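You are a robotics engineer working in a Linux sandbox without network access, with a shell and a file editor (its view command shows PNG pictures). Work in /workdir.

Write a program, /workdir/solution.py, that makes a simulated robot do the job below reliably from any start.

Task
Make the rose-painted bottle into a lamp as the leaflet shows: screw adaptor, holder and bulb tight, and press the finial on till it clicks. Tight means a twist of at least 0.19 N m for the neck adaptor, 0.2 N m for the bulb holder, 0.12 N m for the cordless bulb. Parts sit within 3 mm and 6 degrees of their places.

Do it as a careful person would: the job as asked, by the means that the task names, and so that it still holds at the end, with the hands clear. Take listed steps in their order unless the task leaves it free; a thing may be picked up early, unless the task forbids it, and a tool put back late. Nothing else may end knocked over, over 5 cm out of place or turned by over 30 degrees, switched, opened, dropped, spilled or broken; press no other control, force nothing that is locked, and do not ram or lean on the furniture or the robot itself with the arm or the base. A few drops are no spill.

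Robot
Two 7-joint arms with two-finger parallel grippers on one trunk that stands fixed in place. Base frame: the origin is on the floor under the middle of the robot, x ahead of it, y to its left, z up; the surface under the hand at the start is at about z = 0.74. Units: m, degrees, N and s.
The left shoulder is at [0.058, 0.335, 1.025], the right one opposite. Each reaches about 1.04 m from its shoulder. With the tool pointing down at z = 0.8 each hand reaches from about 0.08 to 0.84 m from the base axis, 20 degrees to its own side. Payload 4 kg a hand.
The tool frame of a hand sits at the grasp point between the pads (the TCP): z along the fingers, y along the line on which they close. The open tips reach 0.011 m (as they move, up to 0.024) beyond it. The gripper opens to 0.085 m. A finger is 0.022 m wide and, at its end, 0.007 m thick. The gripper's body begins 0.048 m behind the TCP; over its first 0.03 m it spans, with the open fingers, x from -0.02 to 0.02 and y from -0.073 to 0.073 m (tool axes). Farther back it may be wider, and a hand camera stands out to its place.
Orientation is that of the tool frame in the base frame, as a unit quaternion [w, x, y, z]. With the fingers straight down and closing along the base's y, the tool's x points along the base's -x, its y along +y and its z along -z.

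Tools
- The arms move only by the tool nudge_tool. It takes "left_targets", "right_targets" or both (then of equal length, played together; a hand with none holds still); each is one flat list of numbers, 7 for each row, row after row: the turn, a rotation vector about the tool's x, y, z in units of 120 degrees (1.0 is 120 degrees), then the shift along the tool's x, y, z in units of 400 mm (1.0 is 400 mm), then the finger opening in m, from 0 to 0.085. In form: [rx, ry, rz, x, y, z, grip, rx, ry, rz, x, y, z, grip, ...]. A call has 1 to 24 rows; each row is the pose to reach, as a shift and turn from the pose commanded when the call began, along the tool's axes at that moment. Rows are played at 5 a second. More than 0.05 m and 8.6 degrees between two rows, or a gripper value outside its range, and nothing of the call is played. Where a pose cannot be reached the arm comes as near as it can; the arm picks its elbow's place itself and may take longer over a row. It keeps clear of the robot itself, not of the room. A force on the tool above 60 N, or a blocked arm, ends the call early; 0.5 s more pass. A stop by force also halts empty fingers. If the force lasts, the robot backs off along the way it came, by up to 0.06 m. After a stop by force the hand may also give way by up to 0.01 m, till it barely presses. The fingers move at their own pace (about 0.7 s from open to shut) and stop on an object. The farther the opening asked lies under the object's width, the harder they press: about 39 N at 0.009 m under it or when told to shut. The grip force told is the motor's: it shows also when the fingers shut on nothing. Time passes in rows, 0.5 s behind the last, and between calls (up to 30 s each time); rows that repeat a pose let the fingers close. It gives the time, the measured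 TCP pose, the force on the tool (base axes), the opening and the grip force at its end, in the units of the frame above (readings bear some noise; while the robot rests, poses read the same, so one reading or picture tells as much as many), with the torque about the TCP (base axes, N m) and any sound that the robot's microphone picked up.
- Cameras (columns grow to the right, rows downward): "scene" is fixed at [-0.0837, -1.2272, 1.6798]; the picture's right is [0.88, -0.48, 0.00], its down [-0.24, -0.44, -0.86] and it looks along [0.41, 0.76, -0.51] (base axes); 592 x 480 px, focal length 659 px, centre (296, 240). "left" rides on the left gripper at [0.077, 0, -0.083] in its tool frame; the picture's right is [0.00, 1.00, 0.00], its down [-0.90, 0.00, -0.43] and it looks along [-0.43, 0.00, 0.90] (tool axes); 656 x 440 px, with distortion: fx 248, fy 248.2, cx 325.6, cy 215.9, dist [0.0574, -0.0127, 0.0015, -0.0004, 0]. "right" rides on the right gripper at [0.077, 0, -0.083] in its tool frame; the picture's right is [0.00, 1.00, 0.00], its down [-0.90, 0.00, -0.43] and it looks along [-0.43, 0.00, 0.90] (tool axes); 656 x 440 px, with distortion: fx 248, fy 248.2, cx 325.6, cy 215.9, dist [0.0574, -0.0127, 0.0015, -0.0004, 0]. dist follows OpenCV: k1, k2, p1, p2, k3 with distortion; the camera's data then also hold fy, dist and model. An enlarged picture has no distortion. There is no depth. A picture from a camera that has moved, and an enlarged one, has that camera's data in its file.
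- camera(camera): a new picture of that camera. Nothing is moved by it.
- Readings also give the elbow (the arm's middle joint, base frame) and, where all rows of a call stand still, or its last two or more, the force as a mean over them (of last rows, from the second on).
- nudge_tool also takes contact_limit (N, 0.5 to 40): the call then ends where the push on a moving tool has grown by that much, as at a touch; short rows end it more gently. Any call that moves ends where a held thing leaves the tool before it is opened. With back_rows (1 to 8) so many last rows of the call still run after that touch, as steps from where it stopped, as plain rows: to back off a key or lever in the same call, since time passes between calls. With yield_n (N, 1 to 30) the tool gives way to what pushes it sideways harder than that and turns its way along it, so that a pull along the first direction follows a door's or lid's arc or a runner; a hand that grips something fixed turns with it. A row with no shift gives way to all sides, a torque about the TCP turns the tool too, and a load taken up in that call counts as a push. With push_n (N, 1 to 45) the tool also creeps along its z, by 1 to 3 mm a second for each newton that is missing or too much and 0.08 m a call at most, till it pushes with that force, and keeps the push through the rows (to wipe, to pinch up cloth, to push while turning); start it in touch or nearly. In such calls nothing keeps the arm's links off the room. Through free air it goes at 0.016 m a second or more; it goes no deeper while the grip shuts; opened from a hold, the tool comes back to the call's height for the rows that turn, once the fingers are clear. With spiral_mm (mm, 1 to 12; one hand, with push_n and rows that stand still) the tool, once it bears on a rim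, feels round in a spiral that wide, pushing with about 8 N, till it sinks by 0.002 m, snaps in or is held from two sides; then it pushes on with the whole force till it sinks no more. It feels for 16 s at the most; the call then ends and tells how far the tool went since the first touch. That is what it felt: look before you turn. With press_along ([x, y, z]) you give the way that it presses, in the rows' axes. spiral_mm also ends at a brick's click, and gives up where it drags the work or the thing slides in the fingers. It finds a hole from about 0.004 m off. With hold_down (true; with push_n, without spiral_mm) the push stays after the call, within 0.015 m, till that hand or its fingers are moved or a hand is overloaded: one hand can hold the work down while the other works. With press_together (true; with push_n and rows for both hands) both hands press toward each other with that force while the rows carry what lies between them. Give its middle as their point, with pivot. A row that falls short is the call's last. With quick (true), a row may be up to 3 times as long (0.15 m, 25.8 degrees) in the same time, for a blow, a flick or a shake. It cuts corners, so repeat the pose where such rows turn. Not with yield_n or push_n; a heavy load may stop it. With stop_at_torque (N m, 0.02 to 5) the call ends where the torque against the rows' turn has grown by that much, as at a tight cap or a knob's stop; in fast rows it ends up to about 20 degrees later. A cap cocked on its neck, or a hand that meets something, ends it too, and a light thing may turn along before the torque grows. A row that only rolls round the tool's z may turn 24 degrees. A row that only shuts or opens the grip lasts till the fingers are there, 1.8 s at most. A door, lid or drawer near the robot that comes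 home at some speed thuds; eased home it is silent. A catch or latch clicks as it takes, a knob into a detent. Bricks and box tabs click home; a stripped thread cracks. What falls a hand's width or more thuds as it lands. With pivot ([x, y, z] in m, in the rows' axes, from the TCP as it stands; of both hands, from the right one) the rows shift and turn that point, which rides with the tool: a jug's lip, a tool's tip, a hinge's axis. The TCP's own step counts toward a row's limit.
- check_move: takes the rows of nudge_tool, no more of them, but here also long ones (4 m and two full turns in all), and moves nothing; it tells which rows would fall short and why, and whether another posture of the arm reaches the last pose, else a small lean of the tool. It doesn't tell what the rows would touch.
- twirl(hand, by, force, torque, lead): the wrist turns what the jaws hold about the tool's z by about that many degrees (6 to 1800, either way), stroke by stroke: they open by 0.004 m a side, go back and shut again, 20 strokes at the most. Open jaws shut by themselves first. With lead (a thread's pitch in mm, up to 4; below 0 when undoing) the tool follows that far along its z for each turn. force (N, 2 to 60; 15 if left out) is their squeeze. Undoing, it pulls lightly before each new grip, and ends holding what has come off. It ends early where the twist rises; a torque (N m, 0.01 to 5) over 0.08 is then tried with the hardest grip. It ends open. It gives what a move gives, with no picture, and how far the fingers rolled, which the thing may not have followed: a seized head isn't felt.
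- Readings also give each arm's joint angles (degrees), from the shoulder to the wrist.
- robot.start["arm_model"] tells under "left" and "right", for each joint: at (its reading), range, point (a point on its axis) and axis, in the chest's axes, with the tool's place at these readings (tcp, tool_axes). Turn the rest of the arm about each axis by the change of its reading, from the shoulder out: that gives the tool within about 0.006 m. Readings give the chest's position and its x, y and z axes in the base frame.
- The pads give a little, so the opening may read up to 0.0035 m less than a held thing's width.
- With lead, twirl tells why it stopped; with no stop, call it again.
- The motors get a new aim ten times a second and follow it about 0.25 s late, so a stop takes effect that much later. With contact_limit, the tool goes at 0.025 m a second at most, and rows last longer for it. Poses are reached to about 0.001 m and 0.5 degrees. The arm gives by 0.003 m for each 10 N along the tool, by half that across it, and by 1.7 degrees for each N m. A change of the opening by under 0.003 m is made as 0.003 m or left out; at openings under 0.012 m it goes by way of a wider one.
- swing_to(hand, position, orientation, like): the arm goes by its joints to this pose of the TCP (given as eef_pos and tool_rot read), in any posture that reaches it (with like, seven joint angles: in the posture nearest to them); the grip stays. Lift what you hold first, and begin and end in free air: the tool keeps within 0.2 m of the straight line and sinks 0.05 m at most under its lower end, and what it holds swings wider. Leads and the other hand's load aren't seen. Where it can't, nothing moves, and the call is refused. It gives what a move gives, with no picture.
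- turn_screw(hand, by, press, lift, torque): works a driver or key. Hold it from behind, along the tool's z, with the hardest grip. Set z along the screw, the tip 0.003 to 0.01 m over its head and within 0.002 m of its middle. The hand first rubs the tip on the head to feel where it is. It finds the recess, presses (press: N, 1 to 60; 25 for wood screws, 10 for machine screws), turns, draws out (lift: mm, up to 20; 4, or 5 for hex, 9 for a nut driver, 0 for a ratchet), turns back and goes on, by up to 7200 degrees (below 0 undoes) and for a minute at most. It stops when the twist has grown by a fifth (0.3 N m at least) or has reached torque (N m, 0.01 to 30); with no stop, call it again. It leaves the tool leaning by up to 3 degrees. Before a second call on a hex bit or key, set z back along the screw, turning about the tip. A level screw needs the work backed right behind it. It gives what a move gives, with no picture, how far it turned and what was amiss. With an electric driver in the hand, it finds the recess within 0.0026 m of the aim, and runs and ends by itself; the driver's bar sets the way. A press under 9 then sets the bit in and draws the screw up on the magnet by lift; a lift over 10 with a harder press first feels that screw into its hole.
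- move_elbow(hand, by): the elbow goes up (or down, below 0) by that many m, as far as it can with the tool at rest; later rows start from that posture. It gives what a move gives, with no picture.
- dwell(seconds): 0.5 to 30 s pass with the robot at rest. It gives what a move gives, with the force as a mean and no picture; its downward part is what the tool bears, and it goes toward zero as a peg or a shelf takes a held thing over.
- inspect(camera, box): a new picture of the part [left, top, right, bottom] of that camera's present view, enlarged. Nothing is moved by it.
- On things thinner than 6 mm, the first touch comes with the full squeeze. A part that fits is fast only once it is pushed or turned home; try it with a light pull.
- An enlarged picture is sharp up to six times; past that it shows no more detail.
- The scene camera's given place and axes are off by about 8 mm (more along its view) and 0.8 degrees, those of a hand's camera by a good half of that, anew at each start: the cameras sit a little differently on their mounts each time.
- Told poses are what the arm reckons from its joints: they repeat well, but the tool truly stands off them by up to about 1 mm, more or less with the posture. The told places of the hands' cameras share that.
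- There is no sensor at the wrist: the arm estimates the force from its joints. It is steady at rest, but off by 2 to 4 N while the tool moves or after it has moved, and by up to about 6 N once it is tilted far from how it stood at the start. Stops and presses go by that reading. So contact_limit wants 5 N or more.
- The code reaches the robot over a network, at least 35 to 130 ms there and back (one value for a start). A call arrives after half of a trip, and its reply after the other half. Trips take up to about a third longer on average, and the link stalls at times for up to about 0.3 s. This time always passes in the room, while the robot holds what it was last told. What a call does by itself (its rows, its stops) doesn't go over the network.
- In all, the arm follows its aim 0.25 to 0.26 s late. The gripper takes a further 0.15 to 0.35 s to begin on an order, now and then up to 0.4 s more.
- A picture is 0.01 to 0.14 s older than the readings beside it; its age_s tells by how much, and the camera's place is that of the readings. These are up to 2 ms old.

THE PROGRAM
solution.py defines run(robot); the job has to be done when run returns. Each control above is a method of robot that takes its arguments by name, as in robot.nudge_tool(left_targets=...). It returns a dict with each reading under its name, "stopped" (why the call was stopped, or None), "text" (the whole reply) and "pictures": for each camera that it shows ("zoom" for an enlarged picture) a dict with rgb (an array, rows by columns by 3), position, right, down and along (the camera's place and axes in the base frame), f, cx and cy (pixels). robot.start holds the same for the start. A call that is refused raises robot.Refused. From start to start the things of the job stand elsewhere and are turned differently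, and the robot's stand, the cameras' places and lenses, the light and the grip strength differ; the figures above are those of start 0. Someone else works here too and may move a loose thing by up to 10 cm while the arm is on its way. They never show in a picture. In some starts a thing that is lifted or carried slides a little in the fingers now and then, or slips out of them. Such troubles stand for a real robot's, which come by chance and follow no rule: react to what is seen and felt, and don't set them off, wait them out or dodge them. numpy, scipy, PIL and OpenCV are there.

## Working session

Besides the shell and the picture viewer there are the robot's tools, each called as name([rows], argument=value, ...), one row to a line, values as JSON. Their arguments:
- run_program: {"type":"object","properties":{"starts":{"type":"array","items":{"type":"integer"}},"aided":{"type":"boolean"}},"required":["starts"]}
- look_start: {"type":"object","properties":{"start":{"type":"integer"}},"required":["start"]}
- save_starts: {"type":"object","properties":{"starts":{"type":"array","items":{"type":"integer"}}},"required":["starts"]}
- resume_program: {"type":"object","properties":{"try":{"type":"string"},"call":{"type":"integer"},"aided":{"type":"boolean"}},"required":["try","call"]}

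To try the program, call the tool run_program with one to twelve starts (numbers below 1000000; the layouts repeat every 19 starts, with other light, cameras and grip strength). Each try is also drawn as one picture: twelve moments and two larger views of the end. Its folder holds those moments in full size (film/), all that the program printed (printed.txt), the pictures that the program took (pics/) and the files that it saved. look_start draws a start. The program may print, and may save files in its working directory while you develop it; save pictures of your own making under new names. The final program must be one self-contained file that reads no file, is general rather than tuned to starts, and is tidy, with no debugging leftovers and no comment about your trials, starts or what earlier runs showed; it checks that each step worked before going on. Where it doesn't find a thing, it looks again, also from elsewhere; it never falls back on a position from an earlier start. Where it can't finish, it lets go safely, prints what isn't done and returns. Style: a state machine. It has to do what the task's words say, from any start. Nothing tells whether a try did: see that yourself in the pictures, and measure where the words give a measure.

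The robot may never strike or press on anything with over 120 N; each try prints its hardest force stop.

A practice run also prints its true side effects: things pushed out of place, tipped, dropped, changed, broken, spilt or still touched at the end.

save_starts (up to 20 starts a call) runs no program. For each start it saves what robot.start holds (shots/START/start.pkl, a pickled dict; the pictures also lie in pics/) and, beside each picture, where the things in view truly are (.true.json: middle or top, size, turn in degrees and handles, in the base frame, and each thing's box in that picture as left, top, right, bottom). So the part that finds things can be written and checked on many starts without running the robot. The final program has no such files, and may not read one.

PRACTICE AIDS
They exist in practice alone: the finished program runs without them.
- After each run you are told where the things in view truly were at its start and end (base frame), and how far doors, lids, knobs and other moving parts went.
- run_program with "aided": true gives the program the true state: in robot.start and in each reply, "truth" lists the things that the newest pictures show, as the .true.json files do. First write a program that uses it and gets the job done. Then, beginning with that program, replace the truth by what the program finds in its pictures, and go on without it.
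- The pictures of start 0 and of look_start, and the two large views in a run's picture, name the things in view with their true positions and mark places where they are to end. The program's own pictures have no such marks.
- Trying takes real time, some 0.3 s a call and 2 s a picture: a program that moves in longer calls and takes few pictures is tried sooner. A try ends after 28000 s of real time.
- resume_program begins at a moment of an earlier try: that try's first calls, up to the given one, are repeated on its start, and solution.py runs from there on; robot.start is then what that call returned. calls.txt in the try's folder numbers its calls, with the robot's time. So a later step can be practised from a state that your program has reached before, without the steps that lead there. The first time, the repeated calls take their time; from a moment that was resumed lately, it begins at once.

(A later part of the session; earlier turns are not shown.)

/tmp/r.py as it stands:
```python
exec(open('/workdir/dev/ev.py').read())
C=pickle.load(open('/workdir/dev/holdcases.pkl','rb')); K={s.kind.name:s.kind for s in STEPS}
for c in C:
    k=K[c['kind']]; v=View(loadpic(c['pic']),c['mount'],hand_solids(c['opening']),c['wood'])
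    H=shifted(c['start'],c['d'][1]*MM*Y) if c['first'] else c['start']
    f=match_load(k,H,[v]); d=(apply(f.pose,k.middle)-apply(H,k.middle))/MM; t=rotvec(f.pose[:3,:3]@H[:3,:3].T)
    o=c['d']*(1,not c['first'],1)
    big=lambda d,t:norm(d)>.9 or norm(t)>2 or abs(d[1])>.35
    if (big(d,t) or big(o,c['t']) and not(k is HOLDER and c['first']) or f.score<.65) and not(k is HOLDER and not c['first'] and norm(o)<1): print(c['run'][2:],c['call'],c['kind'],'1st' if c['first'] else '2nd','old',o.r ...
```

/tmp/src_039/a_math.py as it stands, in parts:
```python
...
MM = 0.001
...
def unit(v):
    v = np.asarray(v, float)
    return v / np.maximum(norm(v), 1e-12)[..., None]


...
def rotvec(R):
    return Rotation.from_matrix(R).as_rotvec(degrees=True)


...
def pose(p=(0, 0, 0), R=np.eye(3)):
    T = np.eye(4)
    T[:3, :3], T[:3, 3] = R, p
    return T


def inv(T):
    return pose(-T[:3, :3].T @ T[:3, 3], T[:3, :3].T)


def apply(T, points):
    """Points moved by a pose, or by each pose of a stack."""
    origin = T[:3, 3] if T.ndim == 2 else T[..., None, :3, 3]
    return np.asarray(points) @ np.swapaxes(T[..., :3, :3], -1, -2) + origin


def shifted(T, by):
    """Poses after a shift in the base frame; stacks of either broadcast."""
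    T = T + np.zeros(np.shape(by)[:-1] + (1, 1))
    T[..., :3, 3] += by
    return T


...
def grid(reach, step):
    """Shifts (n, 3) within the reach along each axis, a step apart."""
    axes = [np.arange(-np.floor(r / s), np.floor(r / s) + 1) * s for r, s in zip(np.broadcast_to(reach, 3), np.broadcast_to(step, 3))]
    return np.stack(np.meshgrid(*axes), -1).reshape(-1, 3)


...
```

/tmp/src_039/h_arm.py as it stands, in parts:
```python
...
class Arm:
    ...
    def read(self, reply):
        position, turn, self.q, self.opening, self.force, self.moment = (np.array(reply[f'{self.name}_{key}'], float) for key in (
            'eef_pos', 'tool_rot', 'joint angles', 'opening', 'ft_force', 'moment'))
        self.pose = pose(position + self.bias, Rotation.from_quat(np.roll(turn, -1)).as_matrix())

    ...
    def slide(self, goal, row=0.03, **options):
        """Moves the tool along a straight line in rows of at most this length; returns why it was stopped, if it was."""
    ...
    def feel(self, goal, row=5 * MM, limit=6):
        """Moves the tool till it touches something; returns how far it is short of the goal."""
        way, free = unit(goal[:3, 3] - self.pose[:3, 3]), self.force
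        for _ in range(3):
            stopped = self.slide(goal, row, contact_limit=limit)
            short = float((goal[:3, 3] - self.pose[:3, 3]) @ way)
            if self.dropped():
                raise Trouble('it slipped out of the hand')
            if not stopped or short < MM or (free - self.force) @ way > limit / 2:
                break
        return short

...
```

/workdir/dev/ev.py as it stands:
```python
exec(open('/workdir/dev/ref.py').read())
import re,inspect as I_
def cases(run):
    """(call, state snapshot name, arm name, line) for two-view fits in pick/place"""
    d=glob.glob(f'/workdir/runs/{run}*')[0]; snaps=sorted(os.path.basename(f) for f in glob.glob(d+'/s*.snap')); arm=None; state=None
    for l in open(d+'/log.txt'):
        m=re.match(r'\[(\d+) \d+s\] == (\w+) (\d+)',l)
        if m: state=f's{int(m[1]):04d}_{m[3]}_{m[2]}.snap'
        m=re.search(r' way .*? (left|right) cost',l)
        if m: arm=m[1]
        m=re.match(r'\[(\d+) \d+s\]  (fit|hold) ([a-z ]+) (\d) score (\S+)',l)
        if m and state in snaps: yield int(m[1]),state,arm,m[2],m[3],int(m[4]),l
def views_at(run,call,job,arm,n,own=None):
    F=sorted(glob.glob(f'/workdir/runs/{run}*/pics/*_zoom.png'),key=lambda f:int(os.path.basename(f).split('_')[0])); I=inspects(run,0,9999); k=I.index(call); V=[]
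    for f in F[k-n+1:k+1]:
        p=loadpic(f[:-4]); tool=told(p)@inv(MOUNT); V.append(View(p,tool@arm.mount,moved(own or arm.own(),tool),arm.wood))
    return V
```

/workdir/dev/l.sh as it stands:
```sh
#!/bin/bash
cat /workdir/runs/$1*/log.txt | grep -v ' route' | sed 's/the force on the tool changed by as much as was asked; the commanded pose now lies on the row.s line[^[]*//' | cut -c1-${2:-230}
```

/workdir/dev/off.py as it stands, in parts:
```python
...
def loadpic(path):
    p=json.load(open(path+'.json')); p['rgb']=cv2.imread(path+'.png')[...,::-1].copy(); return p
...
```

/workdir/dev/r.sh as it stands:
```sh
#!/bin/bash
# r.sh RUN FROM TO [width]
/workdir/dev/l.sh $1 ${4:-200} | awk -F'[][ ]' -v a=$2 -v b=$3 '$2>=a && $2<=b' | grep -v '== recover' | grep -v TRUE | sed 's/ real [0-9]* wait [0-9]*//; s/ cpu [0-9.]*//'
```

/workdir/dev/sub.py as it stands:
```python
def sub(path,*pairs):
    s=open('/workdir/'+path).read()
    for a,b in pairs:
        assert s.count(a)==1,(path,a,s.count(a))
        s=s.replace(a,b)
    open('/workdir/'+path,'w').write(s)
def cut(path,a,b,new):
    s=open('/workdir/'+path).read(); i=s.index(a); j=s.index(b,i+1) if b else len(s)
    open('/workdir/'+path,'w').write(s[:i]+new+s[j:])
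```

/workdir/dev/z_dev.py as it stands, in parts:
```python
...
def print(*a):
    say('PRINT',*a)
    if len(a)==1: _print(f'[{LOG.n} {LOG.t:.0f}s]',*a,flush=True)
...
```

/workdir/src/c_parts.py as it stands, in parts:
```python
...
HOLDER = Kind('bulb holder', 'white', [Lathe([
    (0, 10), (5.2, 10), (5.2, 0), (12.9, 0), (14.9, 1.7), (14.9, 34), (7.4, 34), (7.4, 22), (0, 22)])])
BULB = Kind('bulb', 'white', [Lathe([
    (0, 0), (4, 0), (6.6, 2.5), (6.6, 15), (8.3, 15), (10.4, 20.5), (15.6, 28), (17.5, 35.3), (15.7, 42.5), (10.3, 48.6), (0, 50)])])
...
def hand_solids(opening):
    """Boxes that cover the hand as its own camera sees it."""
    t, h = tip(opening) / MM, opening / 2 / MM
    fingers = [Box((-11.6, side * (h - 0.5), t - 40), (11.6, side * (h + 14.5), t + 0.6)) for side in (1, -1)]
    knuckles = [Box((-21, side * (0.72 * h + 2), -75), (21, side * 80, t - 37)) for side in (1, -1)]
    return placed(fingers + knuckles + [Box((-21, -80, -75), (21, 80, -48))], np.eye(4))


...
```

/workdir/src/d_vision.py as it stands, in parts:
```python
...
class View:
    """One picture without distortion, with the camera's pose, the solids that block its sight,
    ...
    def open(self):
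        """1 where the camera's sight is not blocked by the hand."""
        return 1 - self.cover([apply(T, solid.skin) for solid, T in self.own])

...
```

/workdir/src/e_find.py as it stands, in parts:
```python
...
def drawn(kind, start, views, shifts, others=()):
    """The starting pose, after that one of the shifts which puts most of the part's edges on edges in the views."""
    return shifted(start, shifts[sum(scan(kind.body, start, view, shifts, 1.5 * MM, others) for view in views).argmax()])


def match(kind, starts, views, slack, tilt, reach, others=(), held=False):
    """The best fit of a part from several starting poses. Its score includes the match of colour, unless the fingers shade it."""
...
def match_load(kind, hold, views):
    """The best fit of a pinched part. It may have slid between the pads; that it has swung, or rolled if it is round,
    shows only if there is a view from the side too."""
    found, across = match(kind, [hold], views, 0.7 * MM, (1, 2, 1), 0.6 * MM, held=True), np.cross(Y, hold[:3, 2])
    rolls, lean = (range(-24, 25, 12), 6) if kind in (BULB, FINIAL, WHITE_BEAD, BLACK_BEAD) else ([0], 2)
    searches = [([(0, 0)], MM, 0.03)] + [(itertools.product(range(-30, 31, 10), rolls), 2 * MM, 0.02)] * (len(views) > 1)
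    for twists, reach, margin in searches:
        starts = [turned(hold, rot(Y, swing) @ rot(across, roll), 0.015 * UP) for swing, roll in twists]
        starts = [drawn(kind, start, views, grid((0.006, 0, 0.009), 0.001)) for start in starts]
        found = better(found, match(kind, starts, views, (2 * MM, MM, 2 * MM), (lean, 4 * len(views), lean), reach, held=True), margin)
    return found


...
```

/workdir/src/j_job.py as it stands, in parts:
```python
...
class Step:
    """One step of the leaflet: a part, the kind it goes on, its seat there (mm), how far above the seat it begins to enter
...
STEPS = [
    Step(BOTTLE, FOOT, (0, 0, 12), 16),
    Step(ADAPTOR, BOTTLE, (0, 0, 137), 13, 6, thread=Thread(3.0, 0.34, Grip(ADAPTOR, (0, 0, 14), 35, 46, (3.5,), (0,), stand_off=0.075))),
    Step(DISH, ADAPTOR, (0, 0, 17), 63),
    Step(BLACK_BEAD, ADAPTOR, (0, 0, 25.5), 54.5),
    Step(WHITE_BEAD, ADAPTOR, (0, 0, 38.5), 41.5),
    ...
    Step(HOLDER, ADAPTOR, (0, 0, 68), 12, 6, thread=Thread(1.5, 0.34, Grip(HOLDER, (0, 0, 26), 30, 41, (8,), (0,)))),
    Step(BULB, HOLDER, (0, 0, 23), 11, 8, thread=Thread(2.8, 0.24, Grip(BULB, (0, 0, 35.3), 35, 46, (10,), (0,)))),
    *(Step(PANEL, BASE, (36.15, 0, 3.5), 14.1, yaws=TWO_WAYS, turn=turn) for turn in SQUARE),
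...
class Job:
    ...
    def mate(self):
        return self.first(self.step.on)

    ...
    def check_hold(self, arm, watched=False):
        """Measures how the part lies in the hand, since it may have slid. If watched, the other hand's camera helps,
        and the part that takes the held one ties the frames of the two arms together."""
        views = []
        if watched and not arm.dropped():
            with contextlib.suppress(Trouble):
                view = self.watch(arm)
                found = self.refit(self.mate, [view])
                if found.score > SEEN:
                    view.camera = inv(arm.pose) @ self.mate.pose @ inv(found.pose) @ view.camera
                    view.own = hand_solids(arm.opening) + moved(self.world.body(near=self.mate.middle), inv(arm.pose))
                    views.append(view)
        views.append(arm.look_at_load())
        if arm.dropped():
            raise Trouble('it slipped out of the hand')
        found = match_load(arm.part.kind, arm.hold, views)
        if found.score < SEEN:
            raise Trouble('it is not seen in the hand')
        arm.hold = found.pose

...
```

```bash
cd /workdir; cat > /tmp/e.py <<'EOF'
exec(open('dev/sub.py').read())
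sub('src/j_job.py',
 ("Step(BULB, HOLDER, (0, 0, 23), 11, 8,", "Step(BULB, HOLDER, (0, 0, 23), 11.8, 8,"),
 ("""                    view.camera = inv(arm.pose) @ self.mate.pose @ inv(found.pose) @ view.camera
""","""                    off, ray = self.mate.middle - apply(found.pose, self.mate.kind.middle), unit(self.mate.middle - view.camera[:3, 3])
                    view.camera = inv(arm.pose) @ shifted(view.camera, off - ray * (ray @ off))
"""))
sub('src/h_arm.py',
 ("""        way, free = unit(goal[:3, 3] - self.pose[:3, 3]), self.force
        for _ in range(3):
            stopped = self.slide(goal, row, contact_limit=limit)
            short = float((goal[:3, 3] - self.pose[:3, 3]) @ way)
""","""        way, free, short = unit(goal[:3, 3] - self.pose[:3, 3]), self.force, np.inf
        for _ in range(3):
            stopped = self.slide(goal, row, contact_limit=limit)
            before, short = short, float((goal[:3, 3] - self.pose[:3, 3]) @ way)
"""),
 ("if not stopped or short < MM or (free - self.force) @ way > limit / 2:", "if not stopped or min(short, before - short) < MM or (free - self.force) @ way > limit / 2:"))
EOF
python /tmp/e.py; cat dev/build.py; time python /tmp/r.py > /tmp/r1.txt; cat /tmp/r1.txt
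```

```text
"""build.py [final] [snap=PATH] [x=FILE] [stop=INDEX,STATE] [set=CODE]"""
import sys,glob,base64
a=dict((x.split('=',1)+[''])[:2] for x in sys.argv[1:])
s='\n\n'.join(open(f).read().rstrip('\n')+'\n' for f in sorted(glob.glob('/workdir/src/*.py')))
if 'final' not in a:
    s+=open('/workdir/dev/z_dev.py').read()
    if 'snap' in a:
        f=glob.glob(a['snap']); assert len(f)==1,f
        s+=f"\nSNAP=pickle.loads(zlib.decompress(base64.b64decode({base64.b64encode(open(f[0],'rb').read())!r})))\n"; print(f[0])
    else: s+='\nSNAP=None\n'
    if 'x' in a: s+=open(a['x']).read()
    if 'stop' in a: i,n=a['stop'].split(','); s+=f"\nSTOP_AT=({i},{n!r})\n"
    if 'set' in a: s+='\n'+a['set']+'\n'
open('/workdir/solution.py','w').write(s); compile(s,'solution.py','exec'); print(len(s.split('\n')),'lines')
8_start3 85 neck adaptor 1st old [0.4 0.  0.4] [-0.1 -2.1 -0.6] new [0.5 0.  0.1] [-0.1 -1.8 -0.5] 0.74
8_start3 432 bulb 1st old [ 1.2 -0.  -0.4] [0.2 1.  0.1] new [ 0.7  0.  -0.1] [0.  0.1 0.1] 0.87
8_start6 193 black bead 1st old [-0.9  0.  -0.3] [ 0.1 -0.9 -0. ] new [-0.7  0.  -0.6] [ 0.  -0.6 -0. ] 0.84
8_start6 281 black bead 2nd old [ 0.4 -0.  -0.1] [0.1 2.5 0.1] new [ 0.2 -0.  -0.1] [ 0.   0.9 -0. ] 0.81
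8_start6 427 bulb 1st old [ 0.   0.  -0.7] [ 0.2 -1.7  0.5] new [ 0.2  0.1 -1. ] [-0.7 -1.9  0.4] 0.82
8_start6 558 panel 2nd old [-1.  -0.2  0.5] [1.1 7.4 0.4] new [-0.1 -0.  -0.1] [0.1 0.2 0. ] 0.91
9_start5 85 neck adaptor 1st old [-0.3  0.   0.9] [ 0.  -0.7 -0.5] new [-0.2  0.   0.3] [-0.1 -0.1 -0.4] 0.85
9_start5 156 dish 1st old [-1.   0.   0.2] [-0.6 -0.6  0.3] new [-0.7  0.  -0.2] [-0.6 -0.5  0.3] 0.97
9_start5 704 roof 2nd old [-0.7  0.   3.6] [-0.3 -3.1  2.8] new [-0.8  0.   3.7] [-0.3 -3.   2.8] 0.68
9_start7 424 shade base 2nd old [-0.1  0.   3. ] [1.2 0.5 0.1] new [-0.2  0.1  3.1] [1.2 0.4 0.1] 0.77
9_start7 819 roof 2nd old [0.3 0.1 4. ] [-0.3  0.8  2.8] new [ 0.4 -0.1  5.6] [ 0.2 -0.8  1.8] 0.55
9_start8 158 dish 1st old [0. 0. 1.] [-0.3  0.7 -0.4] new [ 0.3 -0.   0.6] [-0.1  0.2 -0.2] 0.95
9_start8 363 bulb holder 2nd old [-1.   0.   3.7] [-0.1  0.2 -0. ] new [-0.1 -0.   2.8] [-0.1  0.5  0.1] 0.87
9_start8 579 panel 2nd old [-1.6  0.   7.1] [0.2 1.  0. ] new [-2.5  0.1  9. ] [ 0.3  1.  -0. ] 0.93
9_start8 631 panel 2nd old [ 0.6 -0.4 -0.1] [0.6 0.8 0.2] new [0.  0.  0.1] [0.  0.1 0.1] 0.97
9_start10 427 bulb 1st old [ 0.4  0.  -0.8] [ 0.4 -3.5  0.6] new [ 0.4  0.1 -0.1] [ 0.  -0.8  0. ] 0.71
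9_start10 570 panel 2nd old [ 5.8  0.4 -7.1] [-0.9 18.8 -0.3] new [0.1 0.1 0. ] [-0.1 -0.  -0.1] 0.92
9_start11 212 black bead 1st old [ 0.1 -0.  -0.3] [ 0.2 -2.4  0.1] new [ 0.1  0.  -0.3] [ 0.1 -2.1  0. ] 0.82
9_start11 250 white bead 1st old [-0.  -0.  -0.6] [-0.2 -2.1  0. ] new [-0.1 -0.  -0.5] [-0.1 -1.6  0. ] 0.74
9_start11 433 bulb 1st old [4.4 0.  2.8] [-0.4 28.8 -0.4] new [ 0.6 -0.   0. ] [ 0.   0.4 -0. ] 0.8
9_start13 420 bulb 1st old [ 1.  -0.  -1.2] [-0.   0.6  0.1] new [ 0.8 -0.  -1. ] [-1.4  0.7  0.4] 0.75
9_start13 553 panel 2nd old [0.9 0.5 0.2] [-0.4  0.6 -0.3] new [0.2 0.1 0.1] [ 0.2 -0.2 -0.2] 0.92
9_start13 635 panel 2nd old [1.  0.5 0.2] [-0.7  1.2 -0.2] new [0.2 0.  0.1] [ 0.   0.3 -0.1] 0.93
9_start28 47 bottle 1st old [0.1 0.  0.9] [ 0.3 -1.1 -0.1] new [0.1 0.  0.6] [ 0.1 -1.  -0.1] 0.88
real	0m25.725s
user	0m24.269s
sys	0m1.172s
```

```bash
cd /workdir; cat > /tmp/r2.py <<'EOF'
exec(open('/workdir/dev/ev.py').read())
C=pickle.load(open('/workdir/dev/holdcases.pkl','rb')); K={s.kind.name:s.kind for s in STEPS}
ims=[]
for c in C:
    if (c['run'],c['call']) not in (('039_start7',819),('039_start8',579),('039_start5',704),('039_start8',363)): continue
    k=K[c['kind']]; v=View(loadpic(c['pic']),c['mount'],hand_solids(c['opening']),c['wood'])
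    H=c['start']; T=H
    for it in range(3):
        f=match_load(k,T,[v]); T=f.pose; d=(apply(f.pose,k.middle)-apply(H,k.middle))/MM; t=rotvec(f.pose[:3,:3]@H[:3,:3].T)
        print(c['run'],c['call'],k.name,it,d.round(1),t.round(1),round(f.score,2))
    for reach in (1.5,2,3):
        s=drawn(k,H,[v],grid((0.006,0,0.009),0.001))
        f=match(k,[s],[v],(2*MM,MM,2*MM),(2,4,2),reach*MM,held=True); d=(apply(f.pose,k.middle)-apply(H,k.middle))/MM; t=rotvec(f.pose[:3,:3]@H[:3,:3].T)
        print('   reach',reach,(s[:3,3]-H[:3,3]).round(3)*1e3,d.round(1),t.round(1),round(f.score,2))
EOF
python /tmp/r2.py; dev/r.sh 039_start8 570 610 200
```

```text
039_start5 704 roof 0 [-0.8  0.   3.7] [-0.3 -3.   2.8] 0.68
039_start5 704 roof 1 [-0.7  0.   3.6] [-0.3 -3.1  2.9] 0.68
039_start5 704 roof 2 [-0.7  0.   3.6] [-0.3 -3.1  2.9] 0.68
   reach 1.5 [-2.  0.  6.] [-0.8  0.   3.7] [-0.3 -3.   2.8] 0.68
   reach 2 [-2.  0.  6.] [-0.8  0.   3.7] [-0.3 -3.   2.8] 0.68
   reach 3 [-2.  0.  6.] [-0.8  0.   3.7] [-0.3 -3.   2.8] 0.68
039_start7 819 roof 0 [ 0.4 -0.1  5.6] [ 0.2 -0.8  1.8] 0.55
039_start7 819 roof 1 [0.3 0.1 3.9] [-0.3  0.7  2.8] 0.92
039_start7 819 roof 2 [0.3 0.1 4. ] [-0.3  0.7  2.8] 0.92
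   reach 1.5 [1. 0. 6.] [0.3 0.1 4. ] [-0.3  0.7  2.8] 0.92
   reach 2 [1. 0. 6.] [0.3 0.1 4. ] [-0.3  0.7  2.8] 0.92
   reach 3 [1. 0. 6.] [0.3 0.1 4. ] [-0.3  0.7  2.8] 0.92
039_start8 363 bulb holder 0 [-0.1 -0.   2.8] [-0.1  0.5  0.1] 0.87
039_start8 363 bulb holder 1 [-0.1 -0.   2.7] [-0.1  0.5  0.1] 0.88
039_start8 363 bulb holder 2 [-0.  -0.   2.7] [-0.2  0.5  0.2] 0.88
   reach 1.5 [-1.  0.  4.] [-0.1 -0.   2.8] [-0.1  0.5  0.1] 0.87
   reach 2 [-1.  0.  4.] [-0.1 -0.   2.8] [-0.1  0.5  0.1] 0.87
   reach 3 [-1.  0.  4.] [-0.1 -0.   2.8] [-0.1  0.5  0.1] 0.87
039_start8 579 panel 0 [-2.5  0.1  9. ] [ 0.3  1.  -0. ] 0.93
039_start8 579 panel 1 [-2.5  0.1  9. ] [ 0.3  1.  -0. ] 0.93
039_start8 579 panel 2 [-2.5  0.1  9. ] [ 0.3  1.1 -0. ] 0.93
   reach 1.5 [-3.  0.  9.] [-2.5  0.   9. ] [0.2 1.  0.1] 0.93
   reach 2 [-3.  0.  9.] [-2.5  0.   9.1] [0.2 1.  0. ] 0.93
   reach 3 [-3.  0.  9.] [-2.5  0.   9.1] [0.2 1.  0. ] 0.92
[576 1098s]  fit shade base 2 score 0.8 112 moved [-0.04  0.18 -0.26] tilt 0.01 yaw -30.68 spread 0.3 true-fit [-0.19  0.67  0.91] tilt 0 yaw -31.0
[579 1100s]  hold panel 1 score 0.94 53 moved [-1.61  0.    7.07] turned [0.22 1.02 0.03] o 2.9 middle [-11.08   0.01  53.4 ]
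[579 1100s] PRINT step 11: it slid in the hand
[580 1101s] == place 10 panel
[586 1105s]  fit shade base 2 score 0.73 111 moved [ 0.28 -0.02 -0.32] tilt 0.1 yaw -30.64 spread 0.31 true-fit [-0.46  0.69  0.97] tilt 0 yaw -31.0
[590 1112s]  fit shade base 1 score 0.74 49 moved [-0.54 -0.15 -0.04] tilt 0.07 yaw -30.51 spread 1.4 true-fit [0.08 0.84 1.01] tilt 0 yaw -31.0
[592 1113s]  hold panel 2 score 0.72 175 moved [-0.5   0.01 -0.41] turned [-0.08 -0.34  0.12] o 2.9 middle [-11.58   0.02  52.99]
[597 1119s] PRINT entry 10.63 14.1 [-0.5 -0.9 -3.8]
[599 1122s] nudge_tool right STOP stopped in row 7 (right hand): [] [0.6088, 0.0077, 1.0639] F [-0.1, 0.2, -1.5] M [-0.29, 0.12, -0.12] o 0.0
[600 1124s] PRINT rest -0.25 0.0 [-0.6  0.6  3.5]
[602 1127s] == check 10 panel
[604 1128s]  fit panel 1 score 0.91 93 moved [ 0.95  1.52 -2.85] tilt 3.05 yaw -120.97 spread 1.12 true-fit [0.16 0.07 3.85] tilt 3 yaw 149.0
[604 1128s] PRINT check 0.91 [ 0.55  0.14 -2.79] 3.05
[604 1128s] == pick 11 panel
[604 1128s]  way panel right cost 0.27 lean 15.0 tilt 15.0 q [  -1.   51.  -25.   64.   35.   75. -118.]
```

```bash
cd /workdir; sed -i 's/searches = \[(\[(0, 0)\], MM, 0.03)\]/searches = [([(0, 0)], 1.5 * MM, 0.03)]/' src/e_find.py; grep -n "searches = " src/e_find.py; python /tmp/r.py > /tmp/r2.txt; diff /tmp/r1.txt /tmp/r2.txt; python dev/build.py; cp -r src /tmp/src_040
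```

```text
110:    searches = [([(0, 0)], 1.5 * MM, 0.03)] + [(itertools.product(range(-30, 31, 10), rolls), 2 * MM, 0.02)] * (len(views) > 1)
5d4
< 8_start6 427 bulb 1st old [ 0.   0.  -0.7] [ 0.2 -1.7  0.5] new [ 0.2  0.1 -1. ] [-0.7 -1.9  0.4] 0.82
11c10
< 9_start7 819 roof 2nd old [0.3 0.1 4. ] [-0.3  0.8  2.8] new [ 0.4 -0.1  5.6] [ 0.2 -0.8  1.8] 0.55
---
> 9_start7 819 roof 2nd old [0.3 0.1 4. ] [-0.3  0.8  2.8] new [0.3 0.1 4. ] [-0.3  0.7  2.8] 0.92
14c13
< 9_start8 579 panel 2nd old [-1.6  0.   7.1] [0.2 1.  0. ] new [-2.5  0.1  9. ] [ 0.3  1.  -0. ] 0.93
---
> 9_start8 579 panel 2nd old [-1.6  0.   7.1] [0.2 1.  0. ] new [-2.5  0.   9. ] [0.2 1.  0.1] 0.93
21c20
< 9_start13 420 bulb 1st old [ 1.  -0.  -1.2] [-0.   0.6  0.1] new [ 0.8 -0.  -1. ] [-1.4  0.7  0.4] 0.75
---
> 9_start13 420 bulb 1st old [ 1.  -0.  -1.2] [-0.   0.6  0.1] new [ 0.8 -0.  -0.9] [-0.6  0.6  0.2] 0.75
2095 lines
```

```bash
cd /workdir; ls runs | tail -5; wc -l solution.py; python -c "compile(open('solution.py').read(),'s','exec')"; diff -r src /tmp/src_040 && echo same
```

```text
039_start13
039_start28
039_start5
039_start7
039_start8
2094 solution.py
same
```

run_program(starts=[47,14,15,16,17,18,19,31], aided=true)

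```text
start 47: the program ran to its end; ended at 1832 s after 1010 calls; force stops 0; side effects: none; picture: runs/040_start47/film.png
truly, at the start (base frame, m): lamp foot middle [0.63, 0.034, 0.763], turned 77.0 degrees; lamp bottle middle [0.79, 0.258, 0.769], turned -89.0 degrees; brass dish middle [0.65, -0.223, 0.753], turned 68.0 degrees; wooden bead middle [0.593, 0.133, 0.755], turned -40.0 degrees; wooden bead middle [0.391, -0.243, 0.755], turned 140.0 degrees; wooden bead middle [0.412, 0.063, 0.755], turned -40.0 degrees; shade base middle [0.432, 0.384, 0.758], turned -83.0 degrees; shade panel middle [0.481, -0.265, 0.796], turned -90.0 degrees; shade panel middle [0.517, -0.265, 0.796], turned -90.0 degrees; shade panel middle [0.553, -0.265, 0.796], turned -90.0 degrees; shade panel middle [0.589, -0.265, 0.796], turned -90.0 degrees; shade roof middle [0.565, 0.35, 0.769], turned -90.0 degrees; neck adaptor middle [0.436, -0.066, 0.762], turned 73.0 degrees; bulb holder middle [0.459, -0.19, 0.766], turned -95.0 degrees; cordless bulb middle [0.502, -0.105, 0.762], turned 112.0 degrees; finial middle [0.444, 0.203, 0.759], turned 33.0 degrees
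truly, at the end (base frame, m): lamp foot middle [0.629, 0.035, 0.763], turned 77.0 degrees; lamp bottle middle [0.63, 0.035, 0.836], turned -170.0 degrees; brass dish middle [0.63, 0.035, 0.92], turned 94.0 degrees; wooden bead middle [0.63, 0.036, 0.957], turned -56.0 degrees; wooden bead middle [0.63, 0.035, 0.931], turned 83.0 degrees; shade base middle [0.63, 0.035, 0.972], turned 11.0 degrees; shade panel middle [0.624, 0.068, 1.011], turned -169.0 degrees; shade panel middle [0.596, 0.028, 1.011], turned -79.0 degrees; shade panel middle [0.637, -0.001, 1.011], turned -169.0 degrees; shade panel middle [0.589, -0.266, 0.796], turned -90.0 degrees; shade roof middle [0.565, 0.35, 0.769], turned -90.0 degrees; neck adaptor middle [0.63, 0.035, 0.938], turned 180.0 degrees; bulb holder middle [0.63, 0.035, 0.984], turned -103.0 degrees; cordless bulb middle [0.63, 0.035, 1.014], turned 168.0 degrees; finial middle [0.444, 0.203, 0.759], turned 33.0 degrees; tea towel middle [0.466, -0.481, 0.759], its own corners [[0.467, -0.431, 0.741], [0.545, -0.577, 0.742], [0.51, -0.56, 0.772], [0.361, -0.374, 0.741]], 24% lying open
[68 112s] step 1: it does not enter
[87 137s] step 1: it slid in the hand
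[377 622s] step 7: it slid in the hand
[509 959s] step 9: it slid in the hand
[523 979s] step 9: it slid in the hand
[723 1393s] step 13: the left arm was stopped: stopped in row 4 (left hand): the held thing left the tool; the commanded pose is now the measured one
[762 1453s] step 13: the panel is nowhere to be seen
[797 1506s] step 13: the panel is nowhere to be seen
[832 1558s] step 13: the panel is nowhere to be seen
[867 1611s] step 13: the panel is nowhere to be seen
[903 1668s] step 13: the panel is nowhere to be seen
[938 1719s] step 13: the panel is nowhere to be seen
[973 1773s] step 13: the panel is nowhere to be seen
[1008 1826s] step 13: the panel is nowhere to be seen
[1010 1832s] END index 12 real 3304 wait 3204 pics 224

start 14: the program ran to its end; ended at 1543 s after 863 calls; force stops 0; side effects: none; picture: runs/040_start14/film.png
truly, at the start (base frame, m): lamp foot middle [0.336, -0.052, 0.763], turned 104.0 degrees; lamp bottle middle [0.569, 0.179, 0.824], turned 93.0 degrees; brass dish middle [0.51, -0.25, 0.753], turned -70.0 degrees; wooden bead middle [0.543, -0.046, 0.755], turned 60.0 degrees; wooden bead middle [0.393, -0.288, 0.755], turned 165.0 degrees; wooden bead middle [0.467, 0.03, 0.755], turned -164.0 degrees; shade base middle [0.305, 0.289, 0.758], turned -15.0 degrees; shade panel middle [0.381, -0.365, 0.796], turned -90.0 degrees; shade panel middle [0.417, -0.365, 0.796], turned -90.0 degrees; shade panel middle [0.453, -0.365, 0.796], turned -90.0 degrees; shade panel middle [0.489, -0.365, 0.796], turned -90.0 degrees; shade roof middle [0.42, 0.277, 0.769], turned -80.0 degrees; neck adaptor middle [0.564, -0.357, 0.762], turned 13.0 degrees; bulb holder middle [0.456, -0.166, 0.766], turned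 -99.0 degrees; cordless bulb middle [0.314, -0.329, 0.762], turned 178.0 degrees; finial middle [0.35, 0.155, 0.759], turned 29.0 degrees
truly, at the end (base frame, m): lamp foot middle [0.336, -0.052, 0.763], turned 104.0 degrees; lamp bottle middle [0.335, -0.053, 0.836], turned 25.0 degrees; brass dish middle [0.336, -0.053, 0.92], turned 3.0 degrees; wooden bead middle [0.335, -0.053, 0.931], turned 135.0 degrees; wooden bead middle [0.336, -0.053, 0.957], turned 180.0 degrees; shade base middle [0.336, -0.053, 0.972], turned 47.0 degrees; shade panel middle [0.31, -0.028, 1.011], turned -133.0 degrees; shade panel middle [0.311, -0.079, 1.011], turned -43.0 degrees; shade panel middle [0.361, -0.028, 1.011], turned -43.0 degrees; shade roof middle [0.335, -0.053, 1.069], turned -133.0 degrees; neck adaptor middle [0.335, -0.053, 0.938], turned -33.0 degrees; bulb holder middle [0.336, -0.053, 0.984], turned -121.0 degrees; finial middle [0.335, -0.053, 1.094], turned 74.0 degrees; tea towel middle [0.366, -0.581, 0.759], its own corners [[0.367, -0.531, 0.741], [0.445, -0.677, 0.742], [0.41, -0.66, 0.772], [0.261, -0.474, 0.741]], 24% lying open; lamp board middle [0.435, -0.055, 0.759], turned -90.0 degrees; drying rack middle [0.58, 0.465, 0.754], turned -90.0 degrees
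[183 362s] step 4: the black bead is not where it was
[200 384s] step 4: the black bead is not where it was
[544 1111s] step 10: it slid in the hand
[561 1135s] step 10: it slid in the hand
[663 1266s] step 12: it does not go home
[676 1280s] step 12: it slid in the hand
[725 1347s] step 13: it slid in the hand
[860 1543s] END index 14 real 3130 wait 3036 pics 161

start 15: the program ran to its end; ended at 495 s after 324 calls; force stops 0; side effects: none; picture: runs/040_start15/film.png
truly, at the start (base frame, m): lamp foot middle [0.267, 0.068, 0.763], turned -61.0 degrees; lamp bottle middle [0.508, 0.192, 0.824], turned 137.0 degrees; brass dish middle [0.251, -0.097, 0.753], turned 28.0 degrees; wooden bead middle [0.277, 0.425, 0.755], turned 7.0 degrees; wooden bead middle [0.294, -0.254, 0.755], turned -31.0 degrees; wooden bead middle [0.229, 0.371, 0.752], turned -71.0 degrees; shade base middle [0.394, 0.256, 0.758], turned 26.0 degrees; shade panel middle [0.331, -0.215, 0.796], turned -90.0 degrees; shade panel middle [0.367, -0.215, 0.796], turned -90.0 degrees; shade panel middle [0.403, -0.215, 0.796], turned -90.0 degrees; shade panel middle [0.439, -0.215, 0.796], turned -90.0 degrees; shade roof middle [0.361, 0.404, 0.769], turned 10.0 degrees; neck adaptor middle [0.508, -0.022, 0.762], turned 59.0 degrees; bulb holder middle [0.508, 0.038, 0.766], turned 83.0 degrees; cordless bulb middle [0.44, -0.023, 0.762], turned -22.0 degrees; finial middle [0.402, 0.163, 0.759], turned -180.0 degrees
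truly, at the end (base frame, m): lamp foot middle [0.266, 0.068, 0.763], turned -61.0 degrees; lamp bottle middle [0.266, 0.068, 0.836], turned 72.0 degrees; brass dish middle [0.266, 0.068, 0.92], turned 76.0 degrees; wooden bead middle [0.266, 0.068, 0.931], turned 26.0 degrees; wooden bead middle [0.265, 0.068, 0.944], turned -68.0 degrees; wooden bead middle [0.228, 0.371, 0.751], turned -73.0 degrees; shade base middle [0.394, 0.256, 0.758], turned 26.0 degrees; shade panel middle [0.331, -0.215, 0.796], turned -90.0 degrees; shade panel middle [0.367, -0.215, 0.796], turned -90.0 degrees; shade panel middle [0.403, -0.215, 0.796], turned -90.0 degrees; shade panel middle [0.439, -0.215, 0.796], turned -90.0 degrees; shade roof middle [0.361, 0.404, 0.769], turned 10.0 degrees; neck adaptor middle [0.266, 0.068, 0.938], turned 66.0 degrees; bulb holder middle [0.508, 0.038, 0.766], turned 83.0 degrees; cordless bulb middle [0.44, -0.023, 0.762], turned -22.0 degrees; finial middle [0.402, 0.163, 0.759], turned -180.0 degrees
[268 441s] step 6: the right arm falls short
[276 448s] step 6: the right arm falls short
[283 455s] step 6: the right arm falls short
[289 462s] step 6: the right arm falls short
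[294 466s] step 6: the right arm falls short
[299 470s] step 6: the right arm falls short
[304 474s] step 6: the right arm falls short
[312 480s] step 6: the right arm falls short
[317 485s] step 6: the right arm falls short
[320 495s] END index 5 real 861 wait 811 pics 52

start 16: the program ran to its end; ended at 1377 s after 761 calls; force stops 0; side effects: none; picture: runs/040_start16/film.png
truly, at the start (base frame, m): lamp foot middle [0.412, 0.032, 0.763], turned -36.0 degrees; lamp bottle middle [0.614, 0.118, 0.824], turned 34.0 degrees; brass dish middle [0.639, -0.286, 0.752], turned 16.0 degrees; wooden bead middle [0.323, 0.361, 0.75], turned 130.0 degrees; wooden bead middle [0.383, -0.26, 0.755], turned 163.0 degrees; wooden bead middle [0.38, 0.35, 0.755], turned 71.0 degrees; shade base middle [0.473, 0.235, 0.758], turned -90.0 degrees; shade panel middle [0.431, -0.265, 0.796], turned -90.0 degrees; shade panel middle [0.467, -0.265, 0.796], turned -90.0 degrees; shade panel middle [0.503, -0.265, 0.796], turned -90.0 degrees; shade panel middle [0.539, -0.265, 0.796], turned -90.0 degrees; shade roof middle [0.515, 0.35, 0.769], turned -90.0 degrees; neck adaptor middle [0.638, -0.027, 0.758], turned -12.0 degrees; bulb holder middle [0.588, -0.101, 0.766], turned -3.0 degrees; cordless bulb middle [0.675, -0.168, 0.761], turned -123.0 degrees; finial middle [0.477, 0.144, 0.759], turned -37.0 degrees
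truly, at the end (base frame, m): lamp foot middle [0.412, 0.032, 0.763], turned -36.0 degrees; lamp bottle middle [0.412, 0.033, 0.836], turned 44.0 degrees; brass dish middle [0.413, 0.033, 0.92], turned 97.0 degrees; wooden bead middle [0.413, 0.033, 0.957], turned 109.0 degrees; wooden bead middle [0.412, 0.033, 0.944], turned 153.0 degrees; wooden bead middle [0.413, 0.032, 0.931], turned 95.0 degrees; shade base middle [0.412, 0.033, 0.972], turned -80.0 degrees; shade panel middle [0.447, 0.039, 1.011], turned -80.0 degrees; shade panel middle [0.405, 0.068, 1.011], turned 10.0 degrees; shade panel middle [0.377, 0.026, 1.011], turned -80.0 degrees; shade panel middle [0.419, -0.004, 1.011], turned 10.0 degrees; shade roof middle [0.411, 0.033, 1.069], turned -80.0 degrees; neck adaptor middle [0.412, 0.033, 0.938], turned 17.0 degrees; bulb holder middle [0.412, 0.033, 0.984], turned -31.0 degrees; cordless bulb middle [0.412, 0.033, 1.014], turned -72.0 degrees; finial middle [0.411, 0.033, 1.094], turned 95.0 degrees
[756 1376s] END index 14 real 2851 wait 2788 pics 132

start 17: the program ran to its end; ended at 1357 s after 791 calls; force stops 0; side effects: none; picture: runs/040_start17/film.png
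truly, at the start (base frame, m): lamp foot middle [0.435, -0.055, 0.763], turned -90.0 degrees; lamp bottle middle [0.578, 0.121, 0.824], turned -25.0 degrees; brass dish middle [0.581, -0.251, 0.753], turned 130.0 degrees; wooden bead middle [0.339, 0.014, 0.755], turned 63.0 degrees; wooden bead middle [0.525, -0.364, 0.755], turned -54.0 degrees; wooden bead middle [0.342, 0.28, 0.755], turned -130.0 degrees; shade base middle [0.44, 0.146, 0.758], turned -5.0 degrees; shade panel middle [0.381, -0.365, 0.796], turned -90.0 degrees; shade panel middle [0.417, -0.365, 0.796], turned -90.0 degrees; shade panel middle [0.453, -0.365, 0.796], turned -90.0 degrees; shade panel middle [0.489, -0.365, 0.796], turned -90.0 degrees; shade roof middle [0.465, 0.25, 0.769], turned -90.0 degrees; neck adaptor middle [0.576, -0.148, 0.756], turned -63.0 degrees; bulb holder middle [0.308, -0.118, 0.766], turned 30.0 degrees; cordless bulb middle [0.47, -0.156, 0.762], turned 90.0 degrees; finial middle [0.295, 0.132, 0.759], turned 90.0 degrees
truly, at the end (base frame, m): lamp foot middle [0.435, -0.054, 0.763], turned -90.0 degrees; lamp bottle middle [0.435, -0.054, 0.836], turned -63.0 degrees; brass dish middle [0.434, -0.053, 0.92], turned 142.0 degrees; wooden bead middle [0.435, -0.053, 0.957], turned 5.0 degrees; wooden bead middle [0.435, -0.054, 0.944], turned -50.0 degrees; wooden bead middle [0.434, -0.054, 0.931], turned -118.0 degrees; shade base middle [0.435, -0.054, 0.972], turned -2.0 degrees; shade panel middle [0.435, -0.019, 1.011], turned -2.0 degrees; shade panel middle [0.399, -0.053, 1.011], turned -92.0 degrees; shade panel middle [0.434, -0.091, 1.011], turned -2.0 degrees; shade panel middle [0.471, -0.055, 1.011], turned -91.0 degrees; shade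 roof middle [0.434, -0.054, 1.069], turned -91.0 degrees; neck adaptor middle [0.435, -0.054, 0.938], turned 19.0 degrees; bulb holder middle [0.435, -0.054, 0.984], turned 52.0 degrees; cordless bulb middle [0.435, -0.054, 1.014], turned 55.0 degrees; finial middle [0.434, -0.054, 1.094], turned -100.0 degrees
[292 453s] step 7: the shade base is not where it was
[603 1109s] step 12: it does not enter
[617 1126s] step 12: it slid in the hand
[790 1357s] END index 14 real 2872 wait 2804 pics 148

start 18: the program ran to its end; ended at 1586 s after 915 calls; force stops 0; side effects: none; picture: runs/040_start18/film.png
truly, at the start (base frame, m): lamp foot middle [0.391, 0.04, 0.763], turned 150.0 degrees; lamp bottle middle [0.625, 0.116, 0.824], turned -49.0 degrees; brass dish middle [0.46, -0.08, 0.753], turned -27.0 degrees; wooden bead middle [0.542, 0.145, 0.755], turned -54.0 degrees; wooden bead middle [0.594, -0.033, 0.755], turned 3.0 degrees; wooden bead middle [0.44, 0.381, 0.755], turned -157.0 degrees; shade base middle [0.445, 0.214, 0.758], turned -123.0 degrees; shade panel middle [0.431, -0.265, 0.796], turned -90.0 degrees; shade panel middle [0.467, -0.265, 0.796], turned -90.0 degrees; shade panel middle [0.503, -0.265, 0.796], turned -90.0 degrees; shade panel middle [0.539, -0.265, 0.796], turned -90.0 degrees; shade roof middle [0.515, 0.35, 0.769], turned -90.0 degrees; neck adaptor middle [0.6, -0.301, 0.756], turned -20.0 degrees; bulb holder middle [0.541, -0.176, 0.766], turned -28.0 degrees; cordless bulb middle [0.543, -0.04, 0.762], turned 118.0 degrees; finial middle [0.338, 0.374, 0.759], turned -57.0 degrees
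truly, at the end (base frame, m): lamp foot middle [0.391, 0.04, 0.763], turned 150.0 degrees; lamp bottle middle [0.392, 0.041, 0.836], turned -95.0 degrees; brass dish middle [0.392, 0.04, 0.92], turned 3.0 degrees; wooden bead middle [0.391, 0.041, 0.957], turned -79.0 degrees; wooden bead middle [0.391, 0.041, 0.944], turned -34.0 degrees; wooden bead middle [0.391, 0.041, 0.931], turned -141.0 degrees; shade base middle [0.392, 0.04, 0.972], turned -136.0 degrees; shade panel middle [0.419, 0.065, 1.011], turned -46.0 degrees; shade panel middle [0.367, 0.068, 1.011], turned -136.0 degrees; shade panel middle [0.366, 0.015, 1.011], turned -46.0 degrees; shade panel middle [0.418, 0.012, 1.011], turned -136.0 degrees; shade roof middle [0.392, 0.04, 1.069], turned -137.0 degrees; neck adaptor middle [0.392, 0.041, 0.938], turned -33.0 degrees; bulb holder middle [0.392, 0.041, 0.984], turned -60.0 degrees; cordless bulb middle [0.392, 0.041, 1.015], turned 64.0 degrees; finial middle [0.392, 0.04, 1.094], turned 67.0 degrees
[319 509s] step 7: it slid in the hand
[335 530s] step 7: it slid in the hand
[555 1088s] step 10: it does not go home
[571 1110s] step 10: it slid in the hand
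[674 1240s] step 12: it does not go home
[687 1254s] step 12: it slid in the hand
[772 1367s] step 14: the left arm was stopped: stopped in row 4 (left hand): the held thing left the tool; the commanded pose is now the measured one
[915 1586s] END index 14 real 3356 wait 3274 pics 170

start 19: the program ran to its end; ended at 1391 s after 763 calls; force stops 0; side effects: none; picture: runs/040_start19/film.png
truly, at the start (base frame, m): lamp foot middle [0.585, 0.045, 0.763], turned -90.0 degrees; lamp bottle middle [0.716, 0.084, 0.824], turned 62.0 degrees; brass dish middle [0.45, -0.186, 0.753], turned 21.0 degrees; wooden bead middle [0.451, 0.053, 0.755], turned 43.0 degrees; wooden bead middle [0.67, -0.251, 0.755], turned -93.0 degrees; wooden bead middle [0.427, 0.355, 0.751], turned -107.0 degrees; shade base middle [0.573, 0.235, 0.758], turned -90.0 degrees; shade panel middle [0.531, -0.265, 0.796], turned -90.0 degrees; shade panel middle [0.567, -0.265, 0.796], turned -90.0 degrees; shade panel middle [0.603, -0.265, 0.796], turned -90.0 degrees; shade panel middle [0.639, -0.265, 0.796], turned -90.0 degrees; shade roof middle [0.615, 0.35, 0.769], turned -90.0 degrees; neck adaptor middle [0.455, -0.079, 0.756], turned -92.0 degrees; bulb holder middle [0.727, -0.157, 0.766], turned 51.0 degrees; cordless bulb middle [0.543, -0.157, 0.762], turned -142.0 degrees; finial middle [0.425, 0.3, 0.754], turned 179.0 degrees
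truly, at the end (base frame, m): lamp foot middle [0.585, 0.045, 0.763], turned -90.0 degrees; lamp bottle middle [0.585, 0.046, 0.836], turned 45.0 degrees; brass dish middle [0.584, 0.046, 0.92], turned 67.0 degrees; wooden bead middle [0.585, 0.046, 0.931], turned 22.0 degrees; wooden bead middle [0.584, 0.046, 0.944], turned -152.0 degrees; wooden bead middle [0.584, 0.046, 0.957], turned 156.0 degrees; shade base middle [0.584, 0.046, 0.972], turned -62.0 degrees; shade panel middle [0.617, 0.063, 1.011], turned -62.0 degrees; shade panel middle [0.567, 0.077, 1.011], turned -152.0 degrees; shade panel middle [0.553, 0.03, 1.011], turned -62.0 degrees; shade panel middle [0.601, 0.014, 1.011], turned -153.0 degrees; shade roof middle [0.585, 0.046, 1.069], turned -62.0 degrees; neck adaptor middle [0.585, 0.046, 0.938], turned -106.0 degrees; bulb holder middle [0.585, 0.046, 0.984], turned 45.0 degrees; cordless bulb middle [0.585, 0.046, 1.014], turned -145.0 degrees; finial middle [0.585, 0.046, 1.094], turned 141.0 degrees
[761 1391s] END index 14 real 2962 wait 2894 pics 138

start 31: the program ran to its end; ended at 1303 s after 740 calls; force stops 0; side effects: none; picture: runs/040_start31/film.png
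truly, at the start (base frame, m): lamp foot middle [0.468, -0.128, 0.763], turned -73.0 degrees; lamp bottle middle [0.558, 0.116, 0.824], turned -85.0 degrees; brass dish middle [0.534, -0.246, 0.753], turned 130.0 degrees; wooden bead middle [0.334, -0.079, 0.755], turned 111.0 degrees; wooden bead middle [0.546, -0.314, 0.755], turned 137.0 degrees; wooden bead middle [0.366, 0.237, 0.755], turned 52.0 degrees; shade base middle [0.375, 0.084, 0.758], turned 1.0 degrees; shade panel middle [0.381, -0.415, 0.796], turned -90.0 degrees; shade panel middle [0.417, -0.415, 0.796], turned -90.0 degrees; shade panel middle [0.453, -0.415, 0.796], turned -90.0 degrees; shade panel middle [0.489, -0.415, 0.796], turned -90.0 degrees; shade roof middle [0.465, 0.2, 0.769], turned -90.0 degrees; neck adaptor middle [0.593, -0.362, 0.756], turned 47.0 degrees; bulb holder middle [0.488, -0.338, 0.766], turned -21.0 degrees; cordless bulb middle [0.303, -0.192, 0.762], turned -34.0 degrees; lamp board middle [0.435, -0.105, 0.759], turned -90.0 degrees
truly, at the end (base frame, m): lamp foot middle [0.468, -0.128, 0.763], turned -73.0 degrees; lamp bottle middle [0.468, -0.128, 0.836], turned -134.0 degrees; brass dish middle [0.467, -0.128, 0.92], turned 125.0 degrees; wooden bead middle [0.467, -0.127, 0.931], turned 42.0 degrees; wooden bead middle [0.468, -0.128, 0.944], turned 129.0 degrees; wooden bead middle [0.468, -0.127, 0.957], turned 42.0 degrees; shade base middle [0.468, -0.128, 0.972], turned -7.0 degrees; shade panel middle [0.504, -0.132, 1.011], turned -97.0 degrees; shade panel middle [0.473, -0.092, 1.011], turned -7.0 degrees; shade panel middle [0.433, -0.123, 1.011], turned -97.0 degrees; shade panel middle [0.464, -0.164, 1.011], turned -7.0 degrees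; shade roof middle [0.468, -0.128, 1.069], turned 173.0 degrees; neck adaptor middle [0.468, -0.128, 0.938], turned -59.0 degrees; bulb holder middle [0.468, -0.128, 0.984], turned -21.0 degrees; finial middle [0.468, -0.128, 1.094], turned -59.0 degrees; lamp board middle [0.435, -0.105, 0.759], turned -90.0 degrees
[740 1303s] END index 14 real 2707 wait 2640 pics 134
```

```bash
cd /workdir; dev/r.sh 040_start47 705 770 260
```

```text
[705 1364s]  fit panel 1 score 0.95 134 moved [-0.11 -0.13  0.35] tilt 0.21 yaw -78.9 spread 0.65 true-fit [ 1.24 -0.44  0.65] tilt 0 yaw -169.0
[705 1364s] PRINT check 0.95 [0.01 0.   0.35] 0.21
[705 1364s] == pick 12 panel
[705 1364s]  way panel left cost 0.93 lean 30.0 tilt 30.0 q [  22.   72.  -64.   43. -138.  -61. -145.]
[717 1385s]  fit panel 2 score 0.93 171 moved [1.13 1.35 0.19] tilt 0.0 yaw 0.0 spread 0.4 true-fit [-0.56 -1.16 -0.19] tilt 0 yaw -90.0
[717 1385s]  way panel left cost 0.53 lean 30.0 tilt 30.0 q [  22.   72.  -64.   43. -138.  -61. -145.]
[722 1392s] PRINT grasp 2.8 [1.5 1.  1.3]
[723 1393s] nudge_tool left STOP stopped in row 4 (left hand): the held thing left the tool; the commanded pose is now the measured one [] [0.5886, -0.2584, 0.901] F [0.3, 0.9, -0.7] M [-0.25, 0.2, 0.07] o 0.0
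[723 1393s] PRINT step 13: the left arm was stopped: stopped in row 4 (left hand): the held thing left the tool; the commanded pose is now the measured one
[725 1396s] == find 12 panel
[737 1416s]  search panel 90 score 0.32 (array([ 682.34, -429.77,  741.81]), np.float64(87.02516569898602))
[749 1432s]  search panel 90 score 0.31 (array([ 682.29, -429.4 ,  746.68]), np.float64(90.76762720091374))
[762 1453s]  search panel 90 score 0.31 (array([ 682.29, -429.4 ,  746.68]), np.float64(90.76762720091374))
[762 1453s] PRINT step 13: the panel is nowhere to be seen
[762 1453s] == find 12 panel
```

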